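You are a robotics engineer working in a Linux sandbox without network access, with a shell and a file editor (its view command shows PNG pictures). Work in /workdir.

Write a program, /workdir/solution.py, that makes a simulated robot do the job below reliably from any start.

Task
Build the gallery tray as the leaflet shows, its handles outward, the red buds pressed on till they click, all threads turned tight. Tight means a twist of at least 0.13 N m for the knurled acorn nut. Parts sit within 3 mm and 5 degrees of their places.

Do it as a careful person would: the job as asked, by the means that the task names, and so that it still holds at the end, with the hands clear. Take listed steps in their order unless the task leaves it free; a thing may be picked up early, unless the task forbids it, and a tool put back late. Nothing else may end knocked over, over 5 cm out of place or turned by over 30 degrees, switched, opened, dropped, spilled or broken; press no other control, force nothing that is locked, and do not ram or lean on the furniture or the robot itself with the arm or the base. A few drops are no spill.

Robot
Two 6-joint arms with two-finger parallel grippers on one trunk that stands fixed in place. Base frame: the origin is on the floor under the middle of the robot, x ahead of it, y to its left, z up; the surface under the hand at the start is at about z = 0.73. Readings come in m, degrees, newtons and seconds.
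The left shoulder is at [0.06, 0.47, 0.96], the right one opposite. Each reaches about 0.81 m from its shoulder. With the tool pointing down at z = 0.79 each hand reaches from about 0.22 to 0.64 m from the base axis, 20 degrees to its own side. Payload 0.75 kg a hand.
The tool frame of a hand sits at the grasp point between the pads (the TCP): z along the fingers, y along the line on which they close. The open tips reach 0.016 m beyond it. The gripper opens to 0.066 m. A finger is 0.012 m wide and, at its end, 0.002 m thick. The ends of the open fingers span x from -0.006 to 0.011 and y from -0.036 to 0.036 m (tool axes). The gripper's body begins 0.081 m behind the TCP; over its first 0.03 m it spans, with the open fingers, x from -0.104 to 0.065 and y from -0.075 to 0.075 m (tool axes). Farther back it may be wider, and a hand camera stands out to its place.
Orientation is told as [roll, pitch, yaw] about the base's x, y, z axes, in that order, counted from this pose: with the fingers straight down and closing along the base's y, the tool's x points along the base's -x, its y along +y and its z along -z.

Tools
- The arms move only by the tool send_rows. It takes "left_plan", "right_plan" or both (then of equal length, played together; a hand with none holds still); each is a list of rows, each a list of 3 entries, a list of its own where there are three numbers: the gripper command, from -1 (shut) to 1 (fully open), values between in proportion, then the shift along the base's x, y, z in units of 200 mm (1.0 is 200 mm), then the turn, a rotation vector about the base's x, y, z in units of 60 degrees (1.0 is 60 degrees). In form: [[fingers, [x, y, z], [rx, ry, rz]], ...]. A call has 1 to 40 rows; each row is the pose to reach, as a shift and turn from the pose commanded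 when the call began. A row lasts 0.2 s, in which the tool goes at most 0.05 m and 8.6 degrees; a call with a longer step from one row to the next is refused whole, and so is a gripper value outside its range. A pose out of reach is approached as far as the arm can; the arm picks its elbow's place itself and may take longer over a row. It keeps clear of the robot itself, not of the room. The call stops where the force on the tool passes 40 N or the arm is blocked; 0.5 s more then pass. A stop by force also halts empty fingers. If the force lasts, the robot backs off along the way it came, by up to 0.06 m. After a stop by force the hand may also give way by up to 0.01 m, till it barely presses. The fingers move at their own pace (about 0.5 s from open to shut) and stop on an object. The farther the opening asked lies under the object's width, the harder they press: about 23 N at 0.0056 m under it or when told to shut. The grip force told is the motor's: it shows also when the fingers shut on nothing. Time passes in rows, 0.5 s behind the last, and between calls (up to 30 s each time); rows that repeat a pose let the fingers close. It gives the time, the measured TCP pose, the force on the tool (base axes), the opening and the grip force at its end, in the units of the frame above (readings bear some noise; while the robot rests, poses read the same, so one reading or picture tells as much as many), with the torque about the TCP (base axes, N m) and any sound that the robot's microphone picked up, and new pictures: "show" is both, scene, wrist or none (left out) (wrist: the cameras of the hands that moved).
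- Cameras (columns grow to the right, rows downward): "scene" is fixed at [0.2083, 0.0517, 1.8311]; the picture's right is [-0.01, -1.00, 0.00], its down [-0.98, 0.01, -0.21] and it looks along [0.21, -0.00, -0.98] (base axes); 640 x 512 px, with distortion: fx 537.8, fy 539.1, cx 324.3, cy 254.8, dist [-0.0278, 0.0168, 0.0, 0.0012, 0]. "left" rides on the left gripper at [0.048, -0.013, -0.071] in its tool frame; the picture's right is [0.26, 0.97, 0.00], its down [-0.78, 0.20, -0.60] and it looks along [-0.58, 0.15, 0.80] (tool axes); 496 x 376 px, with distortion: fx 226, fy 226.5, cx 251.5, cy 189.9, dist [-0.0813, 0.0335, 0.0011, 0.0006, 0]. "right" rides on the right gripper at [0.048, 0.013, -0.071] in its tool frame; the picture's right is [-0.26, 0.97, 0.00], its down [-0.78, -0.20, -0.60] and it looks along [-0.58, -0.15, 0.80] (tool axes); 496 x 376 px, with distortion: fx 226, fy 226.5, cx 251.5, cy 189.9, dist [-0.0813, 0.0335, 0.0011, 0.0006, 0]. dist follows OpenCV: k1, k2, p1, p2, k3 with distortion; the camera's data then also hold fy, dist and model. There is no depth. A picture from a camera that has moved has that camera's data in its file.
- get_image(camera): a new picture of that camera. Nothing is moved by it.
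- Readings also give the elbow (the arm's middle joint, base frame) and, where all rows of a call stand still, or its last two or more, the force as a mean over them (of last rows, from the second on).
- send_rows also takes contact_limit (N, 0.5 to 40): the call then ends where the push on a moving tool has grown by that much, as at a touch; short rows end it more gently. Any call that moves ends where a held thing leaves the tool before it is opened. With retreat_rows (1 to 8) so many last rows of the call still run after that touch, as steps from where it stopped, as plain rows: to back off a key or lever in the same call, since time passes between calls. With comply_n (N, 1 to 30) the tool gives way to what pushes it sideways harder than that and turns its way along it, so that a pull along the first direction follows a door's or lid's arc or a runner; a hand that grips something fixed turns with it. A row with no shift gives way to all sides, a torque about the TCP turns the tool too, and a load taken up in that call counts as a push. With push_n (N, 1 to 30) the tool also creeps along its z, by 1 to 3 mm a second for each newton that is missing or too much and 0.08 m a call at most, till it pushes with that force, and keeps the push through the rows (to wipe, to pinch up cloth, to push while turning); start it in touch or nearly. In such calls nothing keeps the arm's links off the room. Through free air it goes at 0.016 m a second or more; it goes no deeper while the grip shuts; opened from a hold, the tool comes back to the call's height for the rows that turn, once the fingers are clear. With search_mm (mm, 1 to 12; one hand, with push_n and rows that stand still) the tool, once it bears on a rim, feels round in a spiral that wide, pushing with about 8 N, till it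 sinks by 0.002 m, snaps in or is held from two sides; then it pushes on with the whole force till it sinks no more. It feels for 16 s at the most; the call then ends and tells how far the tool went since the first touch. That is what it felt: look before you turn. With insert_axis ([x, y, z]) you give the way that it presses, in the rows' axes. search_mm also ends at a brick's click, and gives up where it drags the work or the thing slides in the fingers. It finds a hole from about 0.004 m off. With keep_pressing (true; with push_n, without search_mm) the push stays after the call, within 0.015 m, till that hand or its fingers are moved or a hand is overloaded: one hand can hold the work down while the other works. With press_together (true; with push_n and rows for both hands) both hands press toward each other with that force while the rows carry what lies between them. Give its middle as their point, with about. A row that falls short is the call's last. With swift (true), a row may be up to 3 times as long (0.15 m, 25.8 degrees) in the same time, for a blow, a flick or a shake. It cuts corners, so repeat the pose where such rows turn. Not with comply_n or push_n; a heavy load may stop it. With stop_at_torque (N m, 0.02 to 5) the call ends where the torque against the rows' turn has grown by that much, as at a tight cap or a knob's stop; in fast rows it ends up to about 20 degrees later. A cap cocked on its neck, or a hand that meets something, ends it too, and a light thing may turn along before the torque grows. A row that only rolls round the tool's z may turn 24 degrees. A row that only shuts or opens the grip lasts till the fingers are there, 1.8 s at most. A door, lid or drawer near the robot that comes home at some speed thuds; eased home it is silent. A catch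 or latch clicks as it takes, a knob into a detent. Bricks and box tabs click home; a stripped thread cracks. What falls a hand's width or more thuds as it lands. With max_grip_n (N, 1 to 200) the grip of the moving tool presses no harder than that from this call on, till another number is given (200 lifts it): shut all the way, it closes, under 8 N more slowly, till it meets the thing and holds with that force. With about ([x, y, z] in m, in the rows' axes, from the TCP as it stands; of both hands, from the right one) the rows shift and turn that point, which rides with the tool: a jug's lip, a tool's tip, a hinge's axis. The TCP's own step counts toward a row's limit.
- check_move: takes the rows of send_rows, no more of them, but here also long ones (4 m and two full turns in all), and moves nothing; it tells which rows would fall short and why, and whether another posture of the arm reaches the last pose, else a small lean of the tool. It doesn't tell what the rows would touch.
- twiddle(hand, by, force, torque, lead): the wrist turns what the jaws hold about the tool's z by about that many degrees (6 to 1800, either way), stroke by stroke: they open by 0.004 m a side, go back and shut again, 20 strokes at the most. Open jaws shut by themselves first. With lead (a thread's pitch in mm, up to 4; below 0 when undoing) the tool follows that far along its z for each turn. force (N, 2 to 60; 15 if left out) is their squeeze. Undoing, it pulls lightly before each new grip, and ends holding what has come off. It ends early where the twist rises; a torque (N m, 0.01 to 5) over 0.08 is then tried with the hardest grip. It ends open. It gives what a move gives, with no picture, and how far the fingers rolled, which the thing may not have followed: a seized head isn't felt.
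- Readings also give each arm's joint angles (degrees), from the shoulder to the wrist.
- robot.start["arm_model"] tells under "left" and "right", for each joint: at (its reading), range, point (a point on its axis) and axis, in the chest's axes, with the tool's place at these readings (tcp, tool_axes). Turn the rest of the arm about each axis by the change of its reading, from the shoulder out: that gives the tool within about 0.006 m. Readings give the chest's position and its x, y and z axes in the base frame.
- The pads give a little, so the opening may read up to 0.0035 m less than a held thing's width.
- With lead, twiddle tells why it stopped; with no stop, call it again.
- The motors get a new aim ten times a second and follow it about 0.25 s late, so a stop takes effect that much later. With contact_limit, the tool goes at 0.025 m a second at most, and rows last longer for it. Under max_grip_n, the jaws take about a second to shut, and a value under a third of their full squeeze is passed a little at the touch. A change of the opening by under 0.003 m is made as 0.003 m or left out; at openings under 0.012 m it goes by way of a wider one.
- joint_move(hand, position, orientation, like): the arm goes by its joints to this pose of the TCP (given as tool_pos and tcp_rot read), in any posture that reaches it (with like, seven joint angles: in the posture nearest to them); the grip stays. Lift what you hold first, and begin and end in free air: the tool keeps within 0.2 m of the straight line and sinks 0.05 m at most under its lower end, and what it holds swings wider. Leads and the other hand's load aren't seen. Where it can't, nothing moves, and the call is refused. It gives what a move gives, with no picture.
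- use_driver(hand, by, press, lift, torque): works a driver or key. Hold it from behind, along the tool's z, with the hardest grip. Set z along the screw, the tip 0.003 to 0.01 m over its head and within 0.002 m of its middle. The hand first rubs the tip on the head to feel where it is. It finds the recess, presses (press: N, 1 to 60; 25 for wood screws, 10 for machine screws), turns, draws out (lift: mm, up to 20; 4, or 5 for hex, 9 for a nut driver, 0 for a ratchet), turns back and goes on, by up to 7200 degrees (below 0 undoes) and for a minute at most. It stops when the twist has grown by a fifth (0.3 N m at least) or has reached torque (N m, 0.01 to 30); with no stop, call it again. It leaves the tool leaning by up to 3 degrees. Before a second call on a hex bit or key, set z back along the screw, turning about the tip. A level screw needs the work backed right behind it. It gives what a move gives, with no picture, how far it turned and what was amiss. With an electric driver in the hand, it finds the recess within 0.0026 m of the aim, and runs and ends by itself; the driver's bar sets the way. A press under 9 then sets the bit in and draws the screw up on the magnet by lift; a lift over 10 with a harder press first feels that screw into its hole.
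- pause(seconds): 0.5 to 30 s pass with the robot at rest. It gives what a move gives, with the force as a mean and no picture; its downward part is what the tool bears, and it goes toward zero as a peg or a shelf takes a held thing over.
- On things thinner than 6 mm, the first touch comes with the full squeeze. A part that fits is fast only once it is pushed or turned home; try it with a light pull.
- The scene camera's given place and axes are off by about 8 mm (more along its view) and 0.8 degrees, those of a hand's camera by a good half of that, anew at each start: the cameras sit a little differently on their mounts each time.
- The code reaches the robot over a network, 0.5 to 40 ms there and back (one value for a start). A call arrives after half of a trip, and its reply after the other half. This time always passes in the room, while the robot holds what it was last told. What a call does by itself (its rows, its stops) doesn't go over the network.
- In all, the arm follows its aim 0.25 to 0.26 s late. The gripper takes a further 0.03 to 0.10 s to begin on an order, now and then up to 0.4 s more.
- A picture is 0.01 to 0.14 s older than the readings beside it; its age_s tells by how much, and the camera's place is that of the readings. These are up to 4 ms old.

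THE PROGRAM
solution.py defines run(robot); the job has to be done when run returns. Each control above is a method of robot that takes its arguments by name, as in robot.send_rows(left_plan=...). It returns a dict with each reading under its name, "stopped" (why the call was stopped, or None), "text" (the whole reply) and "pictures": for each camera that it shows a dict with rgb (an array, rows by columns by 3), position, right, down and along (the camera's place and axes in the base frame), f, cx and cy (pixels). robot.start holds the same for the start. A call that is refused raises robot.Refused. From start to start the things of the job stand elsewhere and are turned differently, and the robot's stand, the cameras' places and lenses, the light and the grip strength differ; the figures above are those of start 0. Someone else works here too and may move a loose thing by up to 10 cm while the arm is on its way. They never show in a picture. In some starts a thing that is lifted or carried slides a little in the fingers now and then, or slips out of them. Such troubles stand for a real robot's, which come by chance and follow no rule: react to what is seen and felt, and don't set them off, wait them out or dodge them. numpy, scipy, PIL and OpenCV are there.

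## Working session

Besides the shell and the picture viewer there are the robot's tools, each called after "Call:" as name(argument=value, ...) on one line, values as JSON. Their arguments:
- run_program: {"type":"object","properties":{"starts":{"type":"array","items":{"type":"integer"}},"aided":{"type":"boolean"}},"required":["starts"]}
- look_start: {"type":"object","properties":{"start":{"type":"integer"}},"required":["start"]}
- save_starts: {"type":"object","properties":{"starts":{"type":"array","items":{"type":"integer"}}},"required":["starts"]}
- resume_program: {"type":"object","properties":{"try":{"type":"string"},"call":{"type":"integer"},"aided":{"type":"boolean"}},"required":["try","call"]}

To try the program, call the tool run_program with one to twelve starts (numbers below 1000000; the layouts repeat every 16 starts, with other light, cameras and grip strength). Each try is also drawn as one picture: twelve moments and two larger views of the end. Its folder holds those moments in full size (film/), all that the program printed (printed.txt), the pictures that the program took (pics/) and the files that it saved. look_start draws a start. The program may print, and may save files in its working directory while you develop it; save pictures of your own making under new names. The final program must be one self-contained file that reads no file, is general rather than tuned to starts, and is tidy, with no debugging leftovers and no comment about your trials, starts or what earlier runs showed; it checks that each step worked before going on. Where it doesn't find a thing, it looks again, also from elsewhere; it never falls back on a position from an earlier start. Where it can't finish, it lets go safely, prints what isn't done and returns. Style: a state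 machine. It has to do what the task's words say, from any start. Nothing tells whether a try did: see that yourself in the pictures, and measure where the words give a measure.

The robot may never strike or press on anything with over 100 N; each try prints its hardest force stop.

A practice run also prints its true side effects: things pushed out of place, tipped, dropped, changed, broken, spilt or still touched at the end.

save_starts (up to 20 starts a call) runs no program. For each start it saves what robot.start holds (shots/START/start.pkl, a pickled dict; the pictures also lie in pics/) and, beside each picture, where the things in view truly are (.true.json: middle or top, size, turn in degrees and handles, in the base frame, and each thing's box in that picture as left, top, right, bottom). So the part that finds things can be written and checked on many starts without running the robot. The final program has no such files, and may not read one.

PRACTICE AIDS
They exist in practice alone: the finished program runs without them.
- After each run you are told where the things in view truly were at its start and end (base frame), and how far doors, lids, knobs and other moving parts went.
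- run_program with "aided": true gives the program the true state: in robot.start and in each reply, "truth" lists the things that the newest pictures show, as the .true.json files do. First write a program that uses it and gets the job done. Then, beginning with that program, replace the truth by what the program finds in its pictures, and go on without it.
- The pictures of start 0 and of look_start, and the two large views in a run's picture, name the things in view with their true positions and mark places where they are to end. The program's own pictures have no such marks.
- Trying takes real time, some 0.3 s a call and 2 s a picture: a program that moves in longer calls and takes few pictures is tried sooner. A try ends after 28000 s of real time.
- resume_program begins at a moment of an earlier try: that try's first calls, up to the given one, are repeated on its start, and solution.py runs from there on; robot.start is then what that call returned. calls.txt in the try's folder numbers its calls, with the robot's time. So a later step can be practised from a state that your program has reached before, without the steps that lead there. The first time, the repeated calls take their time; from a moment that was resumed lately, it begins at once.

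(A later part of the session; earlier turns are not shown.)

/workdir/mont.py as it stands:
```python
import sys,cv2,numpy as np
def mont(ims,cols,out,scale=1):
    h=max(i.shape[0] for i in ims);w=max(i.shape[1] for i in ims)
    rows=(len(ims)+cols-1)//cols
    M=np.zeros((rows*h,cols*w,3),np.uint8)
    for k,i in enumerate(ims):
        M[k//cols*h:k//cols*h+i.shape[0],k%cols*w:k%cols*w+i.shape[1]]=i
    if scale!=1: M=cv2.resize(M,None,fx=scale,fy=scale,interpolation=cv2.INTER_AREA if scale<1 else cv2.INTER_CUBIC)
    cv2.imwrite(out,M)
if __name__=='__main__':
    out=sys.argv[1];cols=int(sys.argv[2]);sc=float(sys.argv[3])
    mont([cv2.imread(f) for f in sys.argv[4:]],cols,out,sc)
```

```bash
cd /workdir && cat src/g_work.py
```

```text
# ---------------------------------------------------------------- handling

class Worker:
    """What the hands do: look, fetch, put down, drag and mount. The left hand builds; the right one helps."""

    def __init__(self, robot):
        self.robot, self.world, self.segmenter = robot, World(), Segmenter()
        self.left, self.right = (Hand(robot, self.world, side) for side in ('left', 'right'))
        self.planner = Planner(self.world, self.left)
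        self.views, self.parked, self.patches, self.unseen = [], set(), None, None

    @property
    def frame(self):
        frames = self.world.known('frame')
        if not frames:
            raise Setback('the frame is not where it was')
        return frames[0]

    def take_view(self, hand):
        picture = self.robot.get_image(camera=hand.side)['pictures'][hand.side]
        hand.read_camera(picture)
        return View(hand, picture, self.segmenter(picture['rgb']))

    def take_in(self, view):
        fits = self.world.observe(view)
        near = np.linalg.norm(self.patches - view.eye, axis=1) < .31
        self.unseen &= ~(near & view.shows(self.patches, 15) & (view.label_at(view.project(self.patches)) != FINGER))
        self.views = self.views[-7:] + [view]
        return fits

    def look(self, hand, *watchers):
        """Takes in a picture of each hand; what the first one holds may have slid since the last."""
        if hand.held:
            self.check_hold(hand)
            self.loosen_hold(hand, .3, (.5, .4, .15) if hand.held.kind in DROOP else (.4, 1, .4))
        return [self.take_in(self.take_view(each)) for each in (hand, *watchers)][0]

    def loosen_hold(self, hand, shift, turns):
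        hand.held.loosen(doubt_about(hand.R, hand.held.p - hand.p - hand.R @ TIP, (shift, shift / 3, shift), turns))

    def check_hold(self, hand):
        if hand.opening < max(hand.hold - 5.5 * MM, .4 * hand.hold):
            raise Setback(f'the {hand.held.kind} slipped out of the fingers')

    def survey(self):
        """Looks over the table with both hands, and learns the arms' errors from what they see."""
        views = []
        for hand in (self.right, self.left):
            self.use(hand)
            hand.set_grip(WIDE_OPEN)
            for x, y, z, yaw, pitch in ((.45, .1, .96, -25, 18), (.32, .06, .92, -20, 0), (.43, .22, .93, 5, 0),
                                        (.5, .24, .93, -80, 0), (.33, .36, .93, -5, 0), (.47, .36, .95, 65, 8)):
                R = rot_z(-hand.sign * yaw * DEG) @ rot_y(-pitch * DEG) @ DOWN
                hand.go((R, np.array([x, -hand.sign * y + .04, z]), .04, False))
                views.append(self.take_view(hand))
        with self.world.looking_back():
            if not self.world.calibrate(views):
                raise Setback('the mat is nowhere to be seen')
            self.patches = self.planner.mat_grid(*(BOARD + [.08, .06]), .025)
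            self.unseen = np.ones(len(self.patches), bool)
            for view in views:
                self.take_in(view)

    def search(self, found, near, sight=-UP):
        """Looks at one unseen patch of the table after another, from near on, till found() holds."""
        while self.unseen.any() and not found():
            open_ = self.patches[self.unseen]
            first = open_[np.linalg.norm(open_ - near, axis=1).argmin()]
            target = open_[np.linalg.norm(open_ - first, axis=1) < .09].mean(0)
            self.unseen &= np.linalg.norm(self.patches - first, axis=1) > .03
            for hand in sorted(self.world.hands, key=lambda h: norm(h.shoulder - target) + .1 * (h in self.parked)):
                pose = self.planner.viewpoint(hand, target, .23, self.skyline(), sight)
                if pose:
                    self.use(hand)
                    hand.set_grip(WIDE_OPEN)
                    self.travel(hand, *pose)
                    self.look(hand)
                    with self.world.looking_back():
                        self.world.locate_missing(self.views)
                    break
        return found()

    def find(self, kind):
        """The loose parts of a kind; if none is known, the table is searched, twice over and from two sides."""
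        for sight in (-UP, unit(np.array([-.4, .3, -1]))):
            if not self.world.loose(kind):
                self.unseen[:], self.views = True, []
                self.search(lambda: bool(self.world.loose(kind)), self.world.last_seen.get(kind, self.world.mat.p), sight)
        if not self.world.loose(kind):
            raise Stuck(f'no loose {kind} is to be found')
        return self.world.loose(kind)

    def skyline(self):
        """The height above which things can be carried."""
        tops = [t.cloud()[:, 2].max() for t in self.world.things if t.parent not in self.world.hands]
        return max(tops + [MAT_TOP + (.035 if self.world.known('frame') else .08)]) + .018

    def cruising_height(self, hand, R):
        own = gripper_corners(WIDE_OPEN)
        if hand.held:
            own = np.r_[own, CLOUDS[hand.held.kind] @ hand.held.own_R.T + hand.held.own_p]
        return self.skyline() - (own @ R[2]).min() + .01 * bool(hand.held and hand.held.kind in DROOP)

    def close_to(self, hand, R, p, distance, angle):
        return norm((p - hand.p)[:2]) < distance and norm(turn_of(R @ hand.R.T)) < angle * DEG

    def travel(self, hand, R, p):
        """Goes up, over everything and down to a pose."""
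        pace, legs = .022 if hand.held and hand.held.kind in DROOP else .04, []
        if not self.close_to(hand, R, p, .022, 22):
            high = max(self.cruising_height(hand, hand.R), self.cruising_height(hand, R))
            if hand.p[2] < high - 3 * MM:
                legs.append((hand.R, np.r_[hand.p[:2], high], .75 * pace))
            legs.append((R, np.r_[p[:2], max(high, p[2])], pace, False))
        if not legs or legs[-1][1][2] > p[2]:
            legs.append((R, p, .65 * pace))
        hand.go(*legs)

    def park(self, hand):
        if hand not in self.parked:
            self.travel(hand, DOWN, np.array([.31, .04 - hand.sign * .42, .95]))
            self.parked.add(hand)

    def use(self, hand):
        self.park(self.left if hand is self.right else self.right)
        self.parked.discard(hand)

    def post_watcher(self, target, sweep):
        """Sets the right hand where it sees the target slantwise and stays clear of the points of sweep."""
        for distance in (.26, .3, .35, .4, .46):
            pose = self.planner.viewpoint(self.right, target, distance, self.skyline(), unit(np.array([.35, .7, -.55])),
                                          sweep)
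            if pose:
                self.right.set_grip(WIDE_OPEN)
                self.travel(self.right, *pose)
                self.parked.discard(self.right)
                return [self.right]
        return []

    def grasp(self, thing, hands, grips, goals):
        """Goes to a thing, looks at it from close by and shuts the fingers on it; returns thing, hand and grip."""
        looked = None
        for _ in range(6):
            plan = self.planner.best_pick(thing, hands, grips(thing), goals(thing))
            if not plan:
                thing.failures += 1
                raise Setback(f'there is no way to take the {thing.kind}')
            _, hand, grip = plan
            cloud = thing.cloud()
            top = cloud[np.linalg.norm((cloud - grip.pad)[:, :2], axis=1) < .045, 2].max()
            above = grip.p + UP * max(.025, top + .012 - (grip.p + grip.R @ TIP)[2])
            hand.set_grip(grip.width)
            if hand is looked and self.close_to(hand, grip.R, above, 7 * MM, 17):
                break
            self.use(hand)
            self.travel(hand, grip.R, above)
            self.look(hand)
            looked = hand
            if thing.lost:
                near = [t for t in self.world.loose(thing.kind) if norm(t.p - thing.p) < .04]
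                if not near:
                    raise Setback(f'the {thing.kind} is not where it was')
                thing = near[0]
        else:
            thing.failures += 1
            raise Setback(f'the {thing.kind} cannot be made out')
        hand.settle(grip.R, np.r_[above[:2], min(above[2], hand.p[2])], 1.5 * MM, 1)
        hand.go((grip.R, grip.p + 4 * MM * UP, .012))
        hand.settle(grip.R, grip.p + 4 * MM * UP, .7 * MM, 2)
        hand.go((grip.R, grip.p - 1.5 * MM * UP * (thing.kind == 'plate'), .004), touching=True)
        hand.work_fingers(None)
        hand.hold = grip.hold
        if not max(grip.hold - 4.5 * MM, .45 * grip.hold) < hand.opening < grip.hold + 3.5 * MM:
            thing.failures += 1
            thing.loosen(doubt(3, 1, 5, 10) if thing.kind in RADIUS else doubt(3, 1, .5, 2))
            hand.work_fingers(grip.width)
            raise Setback(f'the fingers did not close on the {thing.kind}')
        return thing, hand, grip

    def pick(self, thing, hands, mounting, goals):
        """Takes a thing and lifts it; returns the hand that holds it."""
        thing, hand, grip = self.grasp(thing, hands, lambda t: self.planner.grips(t, mounting), goals)
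        R, p = hand.pose()
        sag = sagging(thing, grip)
        squared = sag @ swing(grip.closing, R[:, 1])
        pad = grip.pad - R[:, 1] * ((grip.pad - p) @ R[:, 1])
        origin = pad + squared @ (thing.p - grip.pad)
        turns = (1, 3, 3) if thing.kind in RADIUS else (5 if thing.kind == 'plate' else 2.5, 2, 1)
        thing.put(squared @ thing.R, origin, doubt_about(R, origin - pad, (.9, .25, .9), turns), hand)
        hand.held, hand.unladen = thing, hand.sag.copy()
        if thing.kind in DROOP:
            hand.go((sag.T @ R, pad + sag.T @ (p - pad) + .05 * UP, .008))
            self.look(hand)
        return hand

    def let_go(self, hand, spare, rise):
        """Opens the fingers by spare, leaves the thing where it is and rises; returns the thing."""
        thing, hand.held = hand.held, None
        if thing:
            thing.put(*thing.pose(), doubt(1.5, 1.5, 4, 4) if thing.kind in RADIUS else doubt(2, 2.5, 1.5, 1))
        hand.work_fingers(min(hand.opening + spare, WIDE_OPEN))
        if thing and thing.kind in DROOP:
            hand.sag = hand.unladen
        hand.go((hand.R, hand.p + rise * UP, .015))
        return thing

    def put_down(self, hand, preference):
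        thing = hand.held
        for attempt in range(4):
            goals = self.planner.free_places(thing, preference)
            _, R, p, index = self.planner.best_goal(hand, thing.own_R, thing.own_p, hand.opening, goals, hand.joints,
                                                    self.planner.obstacles(thing))
            if R is None:
                raise Setback(f'there is no place for the {thing.kind}')
            if attempt and self.close_to(hand, R, p, .022, 22):
                break
            self.travel(hand, R, p + UP * (.04 if thing.kind in DROOP else .022))
            self.look(hand)
        hand.settle(R, np.r_[p[:2], hand.p[2]], 3 * MM, 1)
        hand.go((R, p + 4 * MM * UP, .01))
        hand.go((R, p - UP * (6 if thing.kind == 'frame' else 2) * MM, .003), touching=True)
        self.check_hold(hand)
        middle = thing.middle
        self.let_go(hand, goals.spare, .06 if thing.kind == 'frame' else .035)
        R = goals.Rs[index]
        if thing.kind in RADIUS and abs(R[2, 2]) > .8:
            thing.put(np.eye(3), np.r_[middle[:2], MAT_TOP], doubt(2.5, .5, 2, 2))
        else:
            thing.put(R, np.r_[thing.p[:2], goals.ps[index][2]], doubt(3, 1, 3, 3))
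            self.look(hand)

    def transfer(self, things, preference):
        """Moves the one of these things that is moved most easily to a better place, standing up if it can be."""
        def goals(thing):
            return self.planner.free_places(thing, preference)

        plans = [(self.planner.best_pick(t, self.world.hands, self.planner.grips(t, False), goals(t)), t) for t in things]
        thing = min(plans, key=lambda entry: (entry[0][0] if entry[0] else 50) + entry[1].failures)[1]
        self.put_down(self.pick(thing, self.world.hands, False, goals), preference)

    def drag(self, plate, R, p):
        """Draws the frame, by the rim of the plate on it, to this pose."""
        frame, shift = self.frame, (p - self.frame.p) * [1, 1, 0]
        pinch = max(PINCHES['plate'], key=lambda entry: unit(plate.R @ (np.array(entry[0]) * [1, 1, 0])) @ shift)
        _, hand, _ = self.grasp(plate, [self.left], lambda t: self.planner.large_grips(t, [pinch], (0, 15)),
                                lambda t: None)
        turned = swing(frame.R[:, 0], R[:, 0] * np.sign(R[:, 0] @ frame.R[:, 0]))
        tool, start = turned @ hand.R, hand.p + 1.5 * MM * UP
        way = (p + turned @ (start - frame.p) - start) * [1, 1, 0]
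        out = unit(turned @ plate.R @ (np.array(pinch[0]) * [1, 1, 0]))
        for part in (.4, .7, 1) if norm(way) > .08 else (1,):
            before = hand.p
            hand.go((tool, start + way - (1 - part) * out * (way @ out), .012), touching=True)
            origin = frame.p + (hand.p - before) * [1, 1, 0]
            frame.put(frame.R, origin, doubt_about(np.eye(3), origin - hand.p, (2, 2, .5), (.3, .3, 4)))
            self.look(hand)
            if hand.opening < 1 * MM or frame.lost:
                break
        hand.relax()
        self.let_go(hand, 10 * MM, .06)
        frame.loosen(doubt(2, .3, .2, 1.5))
        self.inspect(frame.p, 2)

    def inspect(self, target, count):
        """Looks down on a place on the tray from several sides."""
        self.use(self.left)
        self.left.set_grip(WIDE_OPEN)
        for angle in (-100, 20, 140)[:count]:
            pose = self.planner.viewpoint(self.left, target + .03 * UP, .22, self.skyline(),
                                          unit(.4 * level(angle * DEG) - UP))
            if pose:
                self.travel(self.left, *pose)
                self.look(self.left)

    def mount(self, seats, watchers=()):
        """Brings the part in the left hand over the studs of one of these seats and down on to it."""
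        hand, thing, goals = self.left, self.left.held, self.planner.seat_goals(self.frame, seats)
        _, R, _, index = self.planner.best_goal(hand, thing.own_R, thing.own_p, hand.opening, goals, hand.joints,
                                                self.planner.obstacles(thing))
        if R is None:
            raise Setback(f'the {thing.kind} cannot be brought to its seat')
        fitting = Fitting(self, goals.seats[index], self.frame.R.T @ goals.Rs[index], watchers)
        if not fitting.engage():
            fitting.seat.failures += 1
            raise Setback(f'the {thing.kind} does not go on')
        hand.caught = True
        return fitting

    def attach(self, thing, seat):
        """From now on the thing rides on the frame."""
        frame = self.frame
        R = max((frame.R @ R for R in seat.turns), key=lambda R: R[:, 0] @ thing.R[:, 0])
        spread = doubt(.4, .3, 1, 1) if thing.kind in RADIUS else doubt(.4, .3, .1, .4 if thing.kind == 'handle' else .15)
        thing.put(R, frame.p + frame.R @ seat.p, spread, frame)
        seat.part = thing

    def seated(self, thing, seat):
        """Whether a large part is seen to lie on its seat."""
        holes = (seat.holes @ thing.R.T + thing.p - self.frame.p) @ self.frame.R
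        return any((abs(holes - seat.holes @ R.T - seat.p) < np.array([2.5, 2.5, 3]) * MM).all() for R in seat.turns)

    def free_hands(self):
        """After a setback: puts down what is held, or lets go of it where it is, and rises."""
        for hand in self.world.hands:
            if hand in self.parked:
                continue
            thing = hand.held
            try:
                if thing and not hand.caught:
                    self.check_hold(hand)
                    hand.go((hand.R, np.r_[hand.p[:2], max(hand.p[2], self.cruising_height(hand, hand.R))], .012))
                    self.put_down(hand, self.planner.handy(thing.kind))
            except Setback:
                self.lower(hand)
            hand.caught = False
            self.let_go(hand, 7 * MM, np.clip(.9 - hand.p[2], .005, .07))

    def lower(self, hand):
        """Brings what the hand still holds down to whatever lies under it; what has fallen is forgotten."""
        thing = hand.held
        if not thing:
            return
        try:
            self.check_hold(hand)
        except Setback:
            self.world.forget(thing)
            hand.held, hand.sag = None, hand.unladen
            return
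        cloud, others = thing.cloud(), self.planner.obstacles(thing).points
        under = others[gap_map([cloud])(others) < 4 * MM, 2]
        drop = cloud[:, 2].min() - max(under.max(initial=0), self.world.floor_at(cloud).max())
        hand.go((hand.R, hand.p - max(drop, 0) * UP, .01), touching=True)


class Fitting:
    """The left hand with a part over its seat. turn is the part's turn there, or the tool's with a round part."""

    def __init__(self, worker, seat, turn_, watchers):
        self.worker, self.hand, self.thing, self.seat, self.turn = worker, worker.left, worker.left.held, seat, turn_
        self.watchers, self.round = watchers, seat.kind in RADIUS

    def aim(self, gap):
        """The tool's pose with the part's underside this far (mm) above the studs' tops."""
        R, p = self.worker.frame.pose()
        tool = R @ self.turn if self.round else R @ self.turn @ self.thing.own_R.T
        return tool, p + R @ [*self.seat.p[:2], self.seat.top + gap * MM] - tool @ self.thing.own_p

    def offsets(self):
        """For each hole how far (mm) it lies beside and above the top of its stud."""
        R, p = self.worker.frame.pose()
        holes = (self.seat.holes @ self.thing.R.T + self.thing.p - p) @ R
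        studs = self.seat.holes @ self.turn.T + self.seat.p
        tops = np.where(abs(studs[:, 0]) < .01, .0756, .078)
        return np.linalg.norm((holes - studs)[:, :2], axis=1) / MM, (holes[:, 2] - tops) / MM

    def look(self):
        self.worker.look(self.hand, *self.watchers)

    def centre(self, gap, tolerance, tries):
        self.hand.go((*self.aim(gap), .008))
        for _ in range(tries):
            if self.offsets()[0].max() > tolerance:
                self.hand.go((*self.aim(gap), .008))

    def engage(self):
        """Gets the part's holes over the studs' ends; returns whether it did."""
        for attempt in range(4):
            self.worker.travel(self.hand, *self.aim(28))
            self.look()
            for gap in (12,) if self.round else (20, 12, 7):
                self.hand.go((*self.aim(gap), .01))
                self.look()
            if self.round and abs(self.thing.own_R[2, 2]) < np.cos(12 * DEG):
                raise Setback(f'the {self.thing.kind} has turned in the fingers')
            if (self.feel_in if self.seat.kind in ('nut', 'bud') else self.slip_on)(attempt):
                return True
            self.hand.go((self.hand.R, self.hand.p + .012 * UP, .008), touching=True)
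            self.worker.loosen_hold(self.hand, .8, (2, 2, .5))
            self.worker.frame.loosen(doubt(.5, 0, 0, .2))
        return False

    def slip_on(self, attempt):
        """Lowers a part that the studs pass through."""
        depth = -7 if self.round else -9
        self.centre(3.5, .45 if self.round else .7, 3)
        self.hand.go((*self.aim(depth), .003), touching=True)
        for wiggled in (False, True):
            if wiggled:
                self.hand.wiggle(*self.aim(depth), (1.8 + .4 * attempt) * MM, 0 if self.round else .1 * MM * 18 / .112)
            if not self.round:
                self.worker.loosen_hold(self.hand, .5, (2, 1, .3))
                self.look()
            if self.offsets()[1].max() < (-3.8 if self.round else -2.5):
                return True
        return False

    def height(self):
        return self.hand.chain(self.hand.joints)[1][2] / MM

    def feel_in(self, attempt):
        """Lowers a cap: it is on when it sinks deeper than where it bore on the stud's end beside its hole."""
        R, p = self.aim(3)
        beside = R[:, 1] * 3 * MM * (-1) ** attempt
        self.hand.go((R, p + beside, .008))
        self.hand.go((R, p + beside - 7 * MM * UP, .003), touching=True)
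        bearing, level_ = self.height(), self.offsets()[1][0]
        self.centre(level_ + 2.5, .4, 3)
        self.hand.go((*self.aim(level_ - 5), .003), touching=True)
        if self.height() > bearing - 1.2:
            self.hand.wiggle(*self.aim(level_ - 5), (1.4 + .3 * attempt) * MM)
        self.top = level_
        return self.height() < bearing - 1.2

    def push_home(self):
        """Slides the part down the studs to its seat."""
        depth = (self.seat.p[2] - self.seat.top) / MM
        self.hand.go((*self.aim(depth + 2), .008), (*self.aim(depth - 2), .003), touching=True)
        if self.offsets()[1].min() > depth + 3:
            self.hand.wiggle(*self.aim(depth - 3), 1.2 * MM)
```

```bash
cd /workdir && cat src/h_job.py; cat sv.py trc build.py
```

```text
# ---------------------------------------------------------------- the job

NUT_OPENING = 24.5 * MM
NUT_TOOL_HEIGHT = 18.7 * MM
TIGHT = .17


class Job:
    """The state machine. Each state does one piece of work, checks it and names the next state."""

    STEPS = ('baluster', 'rail', 'handle', 'nut', 'rosette', 'bud')
    PATIENCE = {'survey': 3, 'make_room': 22, 'plate': 6, 'draw': 14, 'baluster': 34, 'rail': 10, 'handle': 14,
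                'nut': 34, 'rosette': 16, 'bud': 20, 'check': 4}

    def __init__(self, robot):
        self.worker, self.seats, self.state, self.visits = Worker(robot), tray_seats(), 'survey', Counter()
        self.world, self.planner, self.hand = self.worker.world, self.worker.planner, self.worker.left

    def run(self):
        try:
            while self.state != 'done':
                self.step()
        except Stuck as reason:
            print(f'Giving up: {reason}.')
        self.finish()

    def step(self):
        self.visits[self.state] += 1
        if self.visits[self.state] > self.PATIENCE[self.state]:
            raise Stuck(f'the step "{self.state}" does not work out')
        try:
            if self.state != 'survey' and not self.world.known('frame'):
                self.worker.find('frame')
                self.state = 'draw' if self.seats[0].done else self.state
            self.state = self.assemble(self.state) if self.state in self.STEPS else getattr(self, self.state)()
        except Setback as setback:
            print(f'Setback in step "{self.state}": {setback}.')
            self.recover()

    def recover(self):
        for _ in range(3):
            try:
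                return self.worker.free_hands()
            except Setback as setback:
                print(f'Setback while freeing the hands: {setback}.')

    def finish(self):
        if self.state != 'done':
            self.recover()
        for hand in self.world.hands:
            try:
                self.worker.park(hand)
            except Setback as setback:
                print(f'The {hand.side} hand could not be parked: {setback}.')
        missing = Counter(seat.kind for seat in self.seats if not seat.done)
        print('Not done: ' + ', '.join(f'{count} x {kind}' for kind, count in missing.items()) if missing else
              'The tray is built.')

    def open_seats(self, kind):
        return [seat for seat in self.seats if seat.kind == kind and not seat.done]

    def survey(self):
        self.worker.survey()
        self.worker.search(lambda: all(len(self.world.known(kind)) >= count for kind, count in COUNT.items()),
                           self.world.mat.p)
        for rail in self.world.known('rail'):
            self.planner.kept_free['battens'] = rail.cloud()
        return 'make_room'

    def cleared(self, purpose, outline):
        """Whether nothing lies within an outline that is to be kept free; else one thing is taken out of it."""
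        self.planner.kept_free[purpose] = outline
        blockers = [thing for thing in self.planner.blockers(outline) if thing.failures < 3]
        if blockers:
            kind = blockers[0].kind
            self.worker.transfer([thing for thing in blockers if thing.kind == kind], self.planner.handy(kind))
        return not blockers

    def make_room(self):
        """Sets the frame where it can take the plate, and clears the way on from there."""
        frame = self.worker.frame
        R, p = self.planner.staging_place(frame)
        place = (R, p) if self.planner.stud_span(R, p) < STUD_REACH else self.planner.building_place((R, p))
        self.planner.kept_free['rail'] = self.planner.relay_place(place)
        if not self.cleared('way', self.planner.way((R, p), place)):
            return 'make_room'
        if self.planner.takes_plate(frame):
            return 'plate'
        self.worker.transfer([frame], lambda axes, middles: 25 * np.linalg.norm(middles - p, axis=1)
                             + 4 * abs(axes[:, 0] @ R[:, 1]))
        self.worker.inspect(frame.p, 1)
        return 'make_room'

    def plate(self):
        if not self.planner.takes_plate(self.worker.frame):
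            return 'make_room'
        self.mount_large('plate')
        return 'draw' if self.seats[0].done else 'plate'

    def draw(self):
        """Draws frame and plate to where the left hand reaches every stud from straight above."""
        frame = self.worker.frame
        if self.planner.workable(frame):
            self.planner.kept_free['way'] = self.planner.way(frame.pose())
            return self.STEPS[0]
        place = self.planner.building_place(frame.pose())
        if self.cleared('way', self.planner.way(frame.pose(), place)):
            self.worker.drag(self.seats[0].part, *place)
        return 'draw'

    def assemble(self, kind):
        if not self.open_seats(kind):
            return (*self.STEPS, 'check')[self.STEPS.index(kind) + 1]
        if not self.planner.workable(self.worker.frame):
            return 'draw'
        unfinished = [seat for seat in self.open_seats(kind) if seat.part]
        if unfinished:
            (self.tighten if kind == 'nut' else self.press_on_top)(unfinished[0])
        else:
            (self.mount_small if kind in RADIUS else self.mount_large)(kind)
        return kind

    def ready_part(self, kind):
        """A part that the left hand can take and mount, and its goals; if there is none, one is moved nearer."""
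        def goals(_):
            return self.planner.seat_goals(self.worker.frame, self.open_seats(kind))

        parts = self.worker.find(kind)
        plans = [(self.planner.best_pick(t, [self.hand], self.planner.grips(t, True), goals(t)), t) for t in parts]
        cost, part = min(((plan[0] + t.failures if plan else np.inf, t) for plan, t in plans), key=lambda e: e[0])
        if cost < 2.2 + .3 * self.visits[kind] / COUNT[kind] or kind == 'plate' and cost < np.inf:
            return part, goals
        if kind != 'rail' or self.cleared('rail', self.planner.relay_place(self.worker.frame.pose())):
            self.worker.transfer(parts, self.planner.handy(kind))
        return None, None

    def note_seated(self, kind):
        for thing in self.world.loose(kind):
            for seat in self.open_seats(kind):
                if self.worker.seated(thing, seat):
                    self.worker.attach(thing, seat)
                    self.planner.kept_free.pop(kind, None)
                    return True
        return False

    def mount_large(self, kind):
        worker = self.worker
        worker.find(kind)
        if self.note_seated(kind):
            return
        part, goals = self.ready_part(kind)
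        if not part:
            return
        worker.pick(part, [self.hand], True, goals)
        watchers = []
        if kind != 'handle':
            R, p = worker.frame.pose()
            sweep = np.concatenate([p + footprint('plate') @ R.T + z * UP for z in (.08, .12, .16, .2)])
            watchers = worker.post_watcher(p + .06 * UP, np.r_[sweep, sweep[-len(sweep) // 2:] - [.13, 0, -.05]])
        worker.mount(self.open_seats(kind), watchers).push_home()
        self.hand.caught = False
        worker.let_go(self.hand, 6 * MM, .06)
        worker.look(self.hand, *watchers)
        if not self.note_seated(kind):
            worker.inspect(part.p - .03 * UP, 2)
            if not self.note_seated(kind):
                raise Setback(f'the {kind} is not down on its seat')

    def mount_small(self, kind):
        part, goals = self.ready_part(kind)
        if not part:
            return
        hand, worker = self.hand, self.worker
        worker.pick(part, [hand], True, goals)
        fitting = worker.mount(self.open_seats(kind))
        seat, part = fitting.seat, hand.held
        if kind == 'nut':
            seat.part = part
            hand.roll(hand.joints[5] + STROKE)
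        elif kind == 'bud':
            seat.part = part
            seat.fast = any('snap' in hand.go((*fitting.aim(fitting.top - push), .003), touching=True)
                            for push in (17, 24))
        else:
            fitting.push_home()
        hand.relax()
        hand.held, hand.caught = None, False
        worker.attach(part, seat)
        if kind == 'nut':
            hand.work_fingers(NUT_OPENING)
            return self.tighten(seat)
        self.leave(seat)

    def leave(self, seat):
        """Lets go of a small part on its seat and checks from above that it is there."""
        self.worker.let_go(self.hand, 7 * MM, max(seat.top - seat.p[2], HEIGHT[seat.kind]) + .015)
        fit = self.worker.look(self.hand).get(seat.part)
        if fit and fit.size > 12 and fit.present < .15:
            self.world.forget(seat.part)
            seat.part, seat.fast = None, seat.kind not in ('nut', 'bud')
            raise Setback(f'the {seat.kind} is not on its stud')

    def tighten(self, seat):
        """Turns a nut that is on its thread, stroke by stroke, till the twist shows it tight."""
        hand, frame = self.hand, self.worker.frame
        p = frame.p + frame.R @ seat.p + UP * NUT_TOOL_HEIGHT
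        R = frame.R @ DOWN
        R = R @ rot_z(hand.solve(R, p)[5] - STROKE)
        hand.set_grip(NUT_OPENING)
        if norm(hand.p - p) > .012:
            self.worker.use(hand)
            self.worker.travel(hand, R, p + .03 * UP)
        free = 1.
        for stroke in range(13):
            hand.roll(hand.joints[5] - STROKE)
            if norm(hand.p - p) > 1 * MM:
                hand.go((R, p, .006), touching=True)
            hand.work_fingers(None)
            if hand.opening < 14 * MM:
                break
            stopped = hand.roll(hand.joints[5] + STROKE, stop_at_torque=.09)['stopped']
            free = min(free, .13 if stopped else max(hand.twist, .06))
            if stopped or hand.twist > free + .08:
                for _ in range(5):
                    hand.roll(8 * DEG, 3 * DEG)
                    seat.fast = hand.twist > free + TIGHT
                    if seat.fast or hand.joints[5] < -STROKE - 10 * DEG:
                        break
                hand.relax()
            if seat.fast:
                break
            hand.work_fingers(NUT_OPENING)
        self.leave(seat)

    def press_on_top(self, seat):
        """Presses a bud that stands on its stud with the shut fingers till it clicks."""
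        hand, frame = self.hand, self.worker.frame
        goals = self.planner.seat_goals(frame, [seat])
        own_p = TIP + UP * (HEIGHT['bud'] + 3 * MM)
        _, R, p, _ = self.planner.best_goal(hand, DOWN, own_p, 0, goals, hand.joints, Obstacles([]))
        if R is None:
            raise Setback('the bud is out of reach')
        self.worker.use(hand)
        hand.set_grip(None)
        self.worker.travel(hand, R, p + 5 * MM * UP)
        hand.settle(R, p + 4 * MM * UP, .5 * MM)
        seat.fast = any('snap' in hand.go((R, p - push * MM * UP, .003), touching=True) for push in (16, 24, 31))
        hand.go((R, p + 6 * MM * UP, .008))
        hand.set_grip(.03)
        self.leave(seat)

    def check(self):
        self.worker.inspect(self.worker.frame.p + .03 * UP, 2)
        return 'done'


def run(robot):
    Job(robot).run()
"""sv.py run n... : snapshots with the believed outlines, and the CNN's labels"""
from dev import *
import mont,glob,types
PAL=np.array([[0,0,0],[60,60,60],[0,90,0],[255,220,150],[160,120,60],[255,0,255],[120,40,40],[255,140,0],[255,255,0],[150,150,0],[180,220,255],[70,100,160],[0,200,200],[0,0,255],[255,255,255],[255,170,200],[150,70,120],[0,255,0],[0,140,90],[200,255,120],[255,0,0],[130,0,60],[90,0,160]],'u1')
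_r={}
def load(f):
    d=pickle.load(open(f,'rb'));v=object.__new__(View);v.focal,v.centre,v.lens,v.size=d['focal'],d['centre'],d['lens'],np.array([496,376]);v.R=np.eye(3);k=tuple(v.focal)
    if k not in _r:
        if len(_r)>4: _r.clear()
        y,x=np.mgrid[:376,:496];_r[k]=v.rays(np.c_[x.ravel(),y.ravel()])
    v.all=_r[k];v.R,v.eye=d['R'],d['eye'];v.rgb=cv2.imread(f[:-3]+'png')[...,::-1].copy();v.d=d;v.T=[(t['kind'],t['R'],t['p']) for t in d['things']];return v
def edges(rgb,L,s=1):
    im=cv2.resize(rgb,None,fx=s,fy=s,interpolation=cv2.INTER_CUBIC);L=cv2.resize(L,None,fx=s,fy=s,interpolation=0);e=np.zeros(L.shape,bool);e[1:]|=L[1:]!=L[:-1];e[:,1:]|=L[:,1:]!=L[:,:-1]
    im[e]=(im[e]*.4+np.array([0,255,255])*.6).astype('u1');return im
if __name__=='__main__':
    run=sys.argv[1];mode=os.environ.get('M','oc');ims=[];seg=Segmenter();z=int(os.environ.get('Z',1))
    for n in sys.argv[2:]:
        r,n=n.split(':') if ':' in n else (run,n)
        v=load(f'runs/{r}/snap/{int(n):04d}.pkl');L=cast(v.T,v.eye,v.all@v.R.T)[1].reshape(376,496).astype('u1')
        for m in mode:
            im=edges(v.rgb,L,z) if m=='o' else cv2.resize(v.rgb,None,fx=z,fy=z,interpolation=cv2.INTER_CUBIC) if m=='r' else PAL[cv2.resize(seg(v.rgb),None,fx=2*z,fy=2*z).argmax(2)]
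            if 'C' in os.environ: a,b,c,d=[int(x)*z for x in os.environ['C'].split(',')];im=im[b:d,a:c]
            im=im[...,::-1].copy();cv2.putText(im,n,(3,14),0,.5,(255,255,255));ims.append(im)
    mont.mont(ims,int(os.environ.get('W',4 if len(mode)==2 else 3)),'v/m.png')
#!/bin/bash
# tr dir from to [width]
awk -v a=$2 -v b=$3 '$1>=a&&$1<=b' $1/trace.txt | cut -c1-${4:-175}
import glob,pickle,numpy as np,zlib,base64,sys,os
def blob(f):
    out=b''
    for w in pickle.load(open(f,'rb')):
        sc=np.maximum(abs(w[:-1]).max(0),1e-8)/63;out+=np.r_[sc,w[-1]].astype('<f4').tobytes()+np.round(w[:-1]/sc).astype('i1').tobytes()
    s=base64.b85encode(zlib.compress(out,9)).decode();return '\n'.join(s[i:i+118] for i in range(0,len(s),118))
wf=open('v/current').read().strip()
src=''.join(open(f).read() for f in sorted(glob.glob('src/[a-z]_*.py')))
src+='\n\n# The segmenter\'s weights: per layer float32 scales and biases, then int8 steps; deflated, in base 85.\nWEIGHTS = r"""\n'+blob(wf)+'\n"""\n'
open(sys.argv[1] if len(sys.argv)>1 else 'core.py','w').write(src);print(len(src),wf)
```

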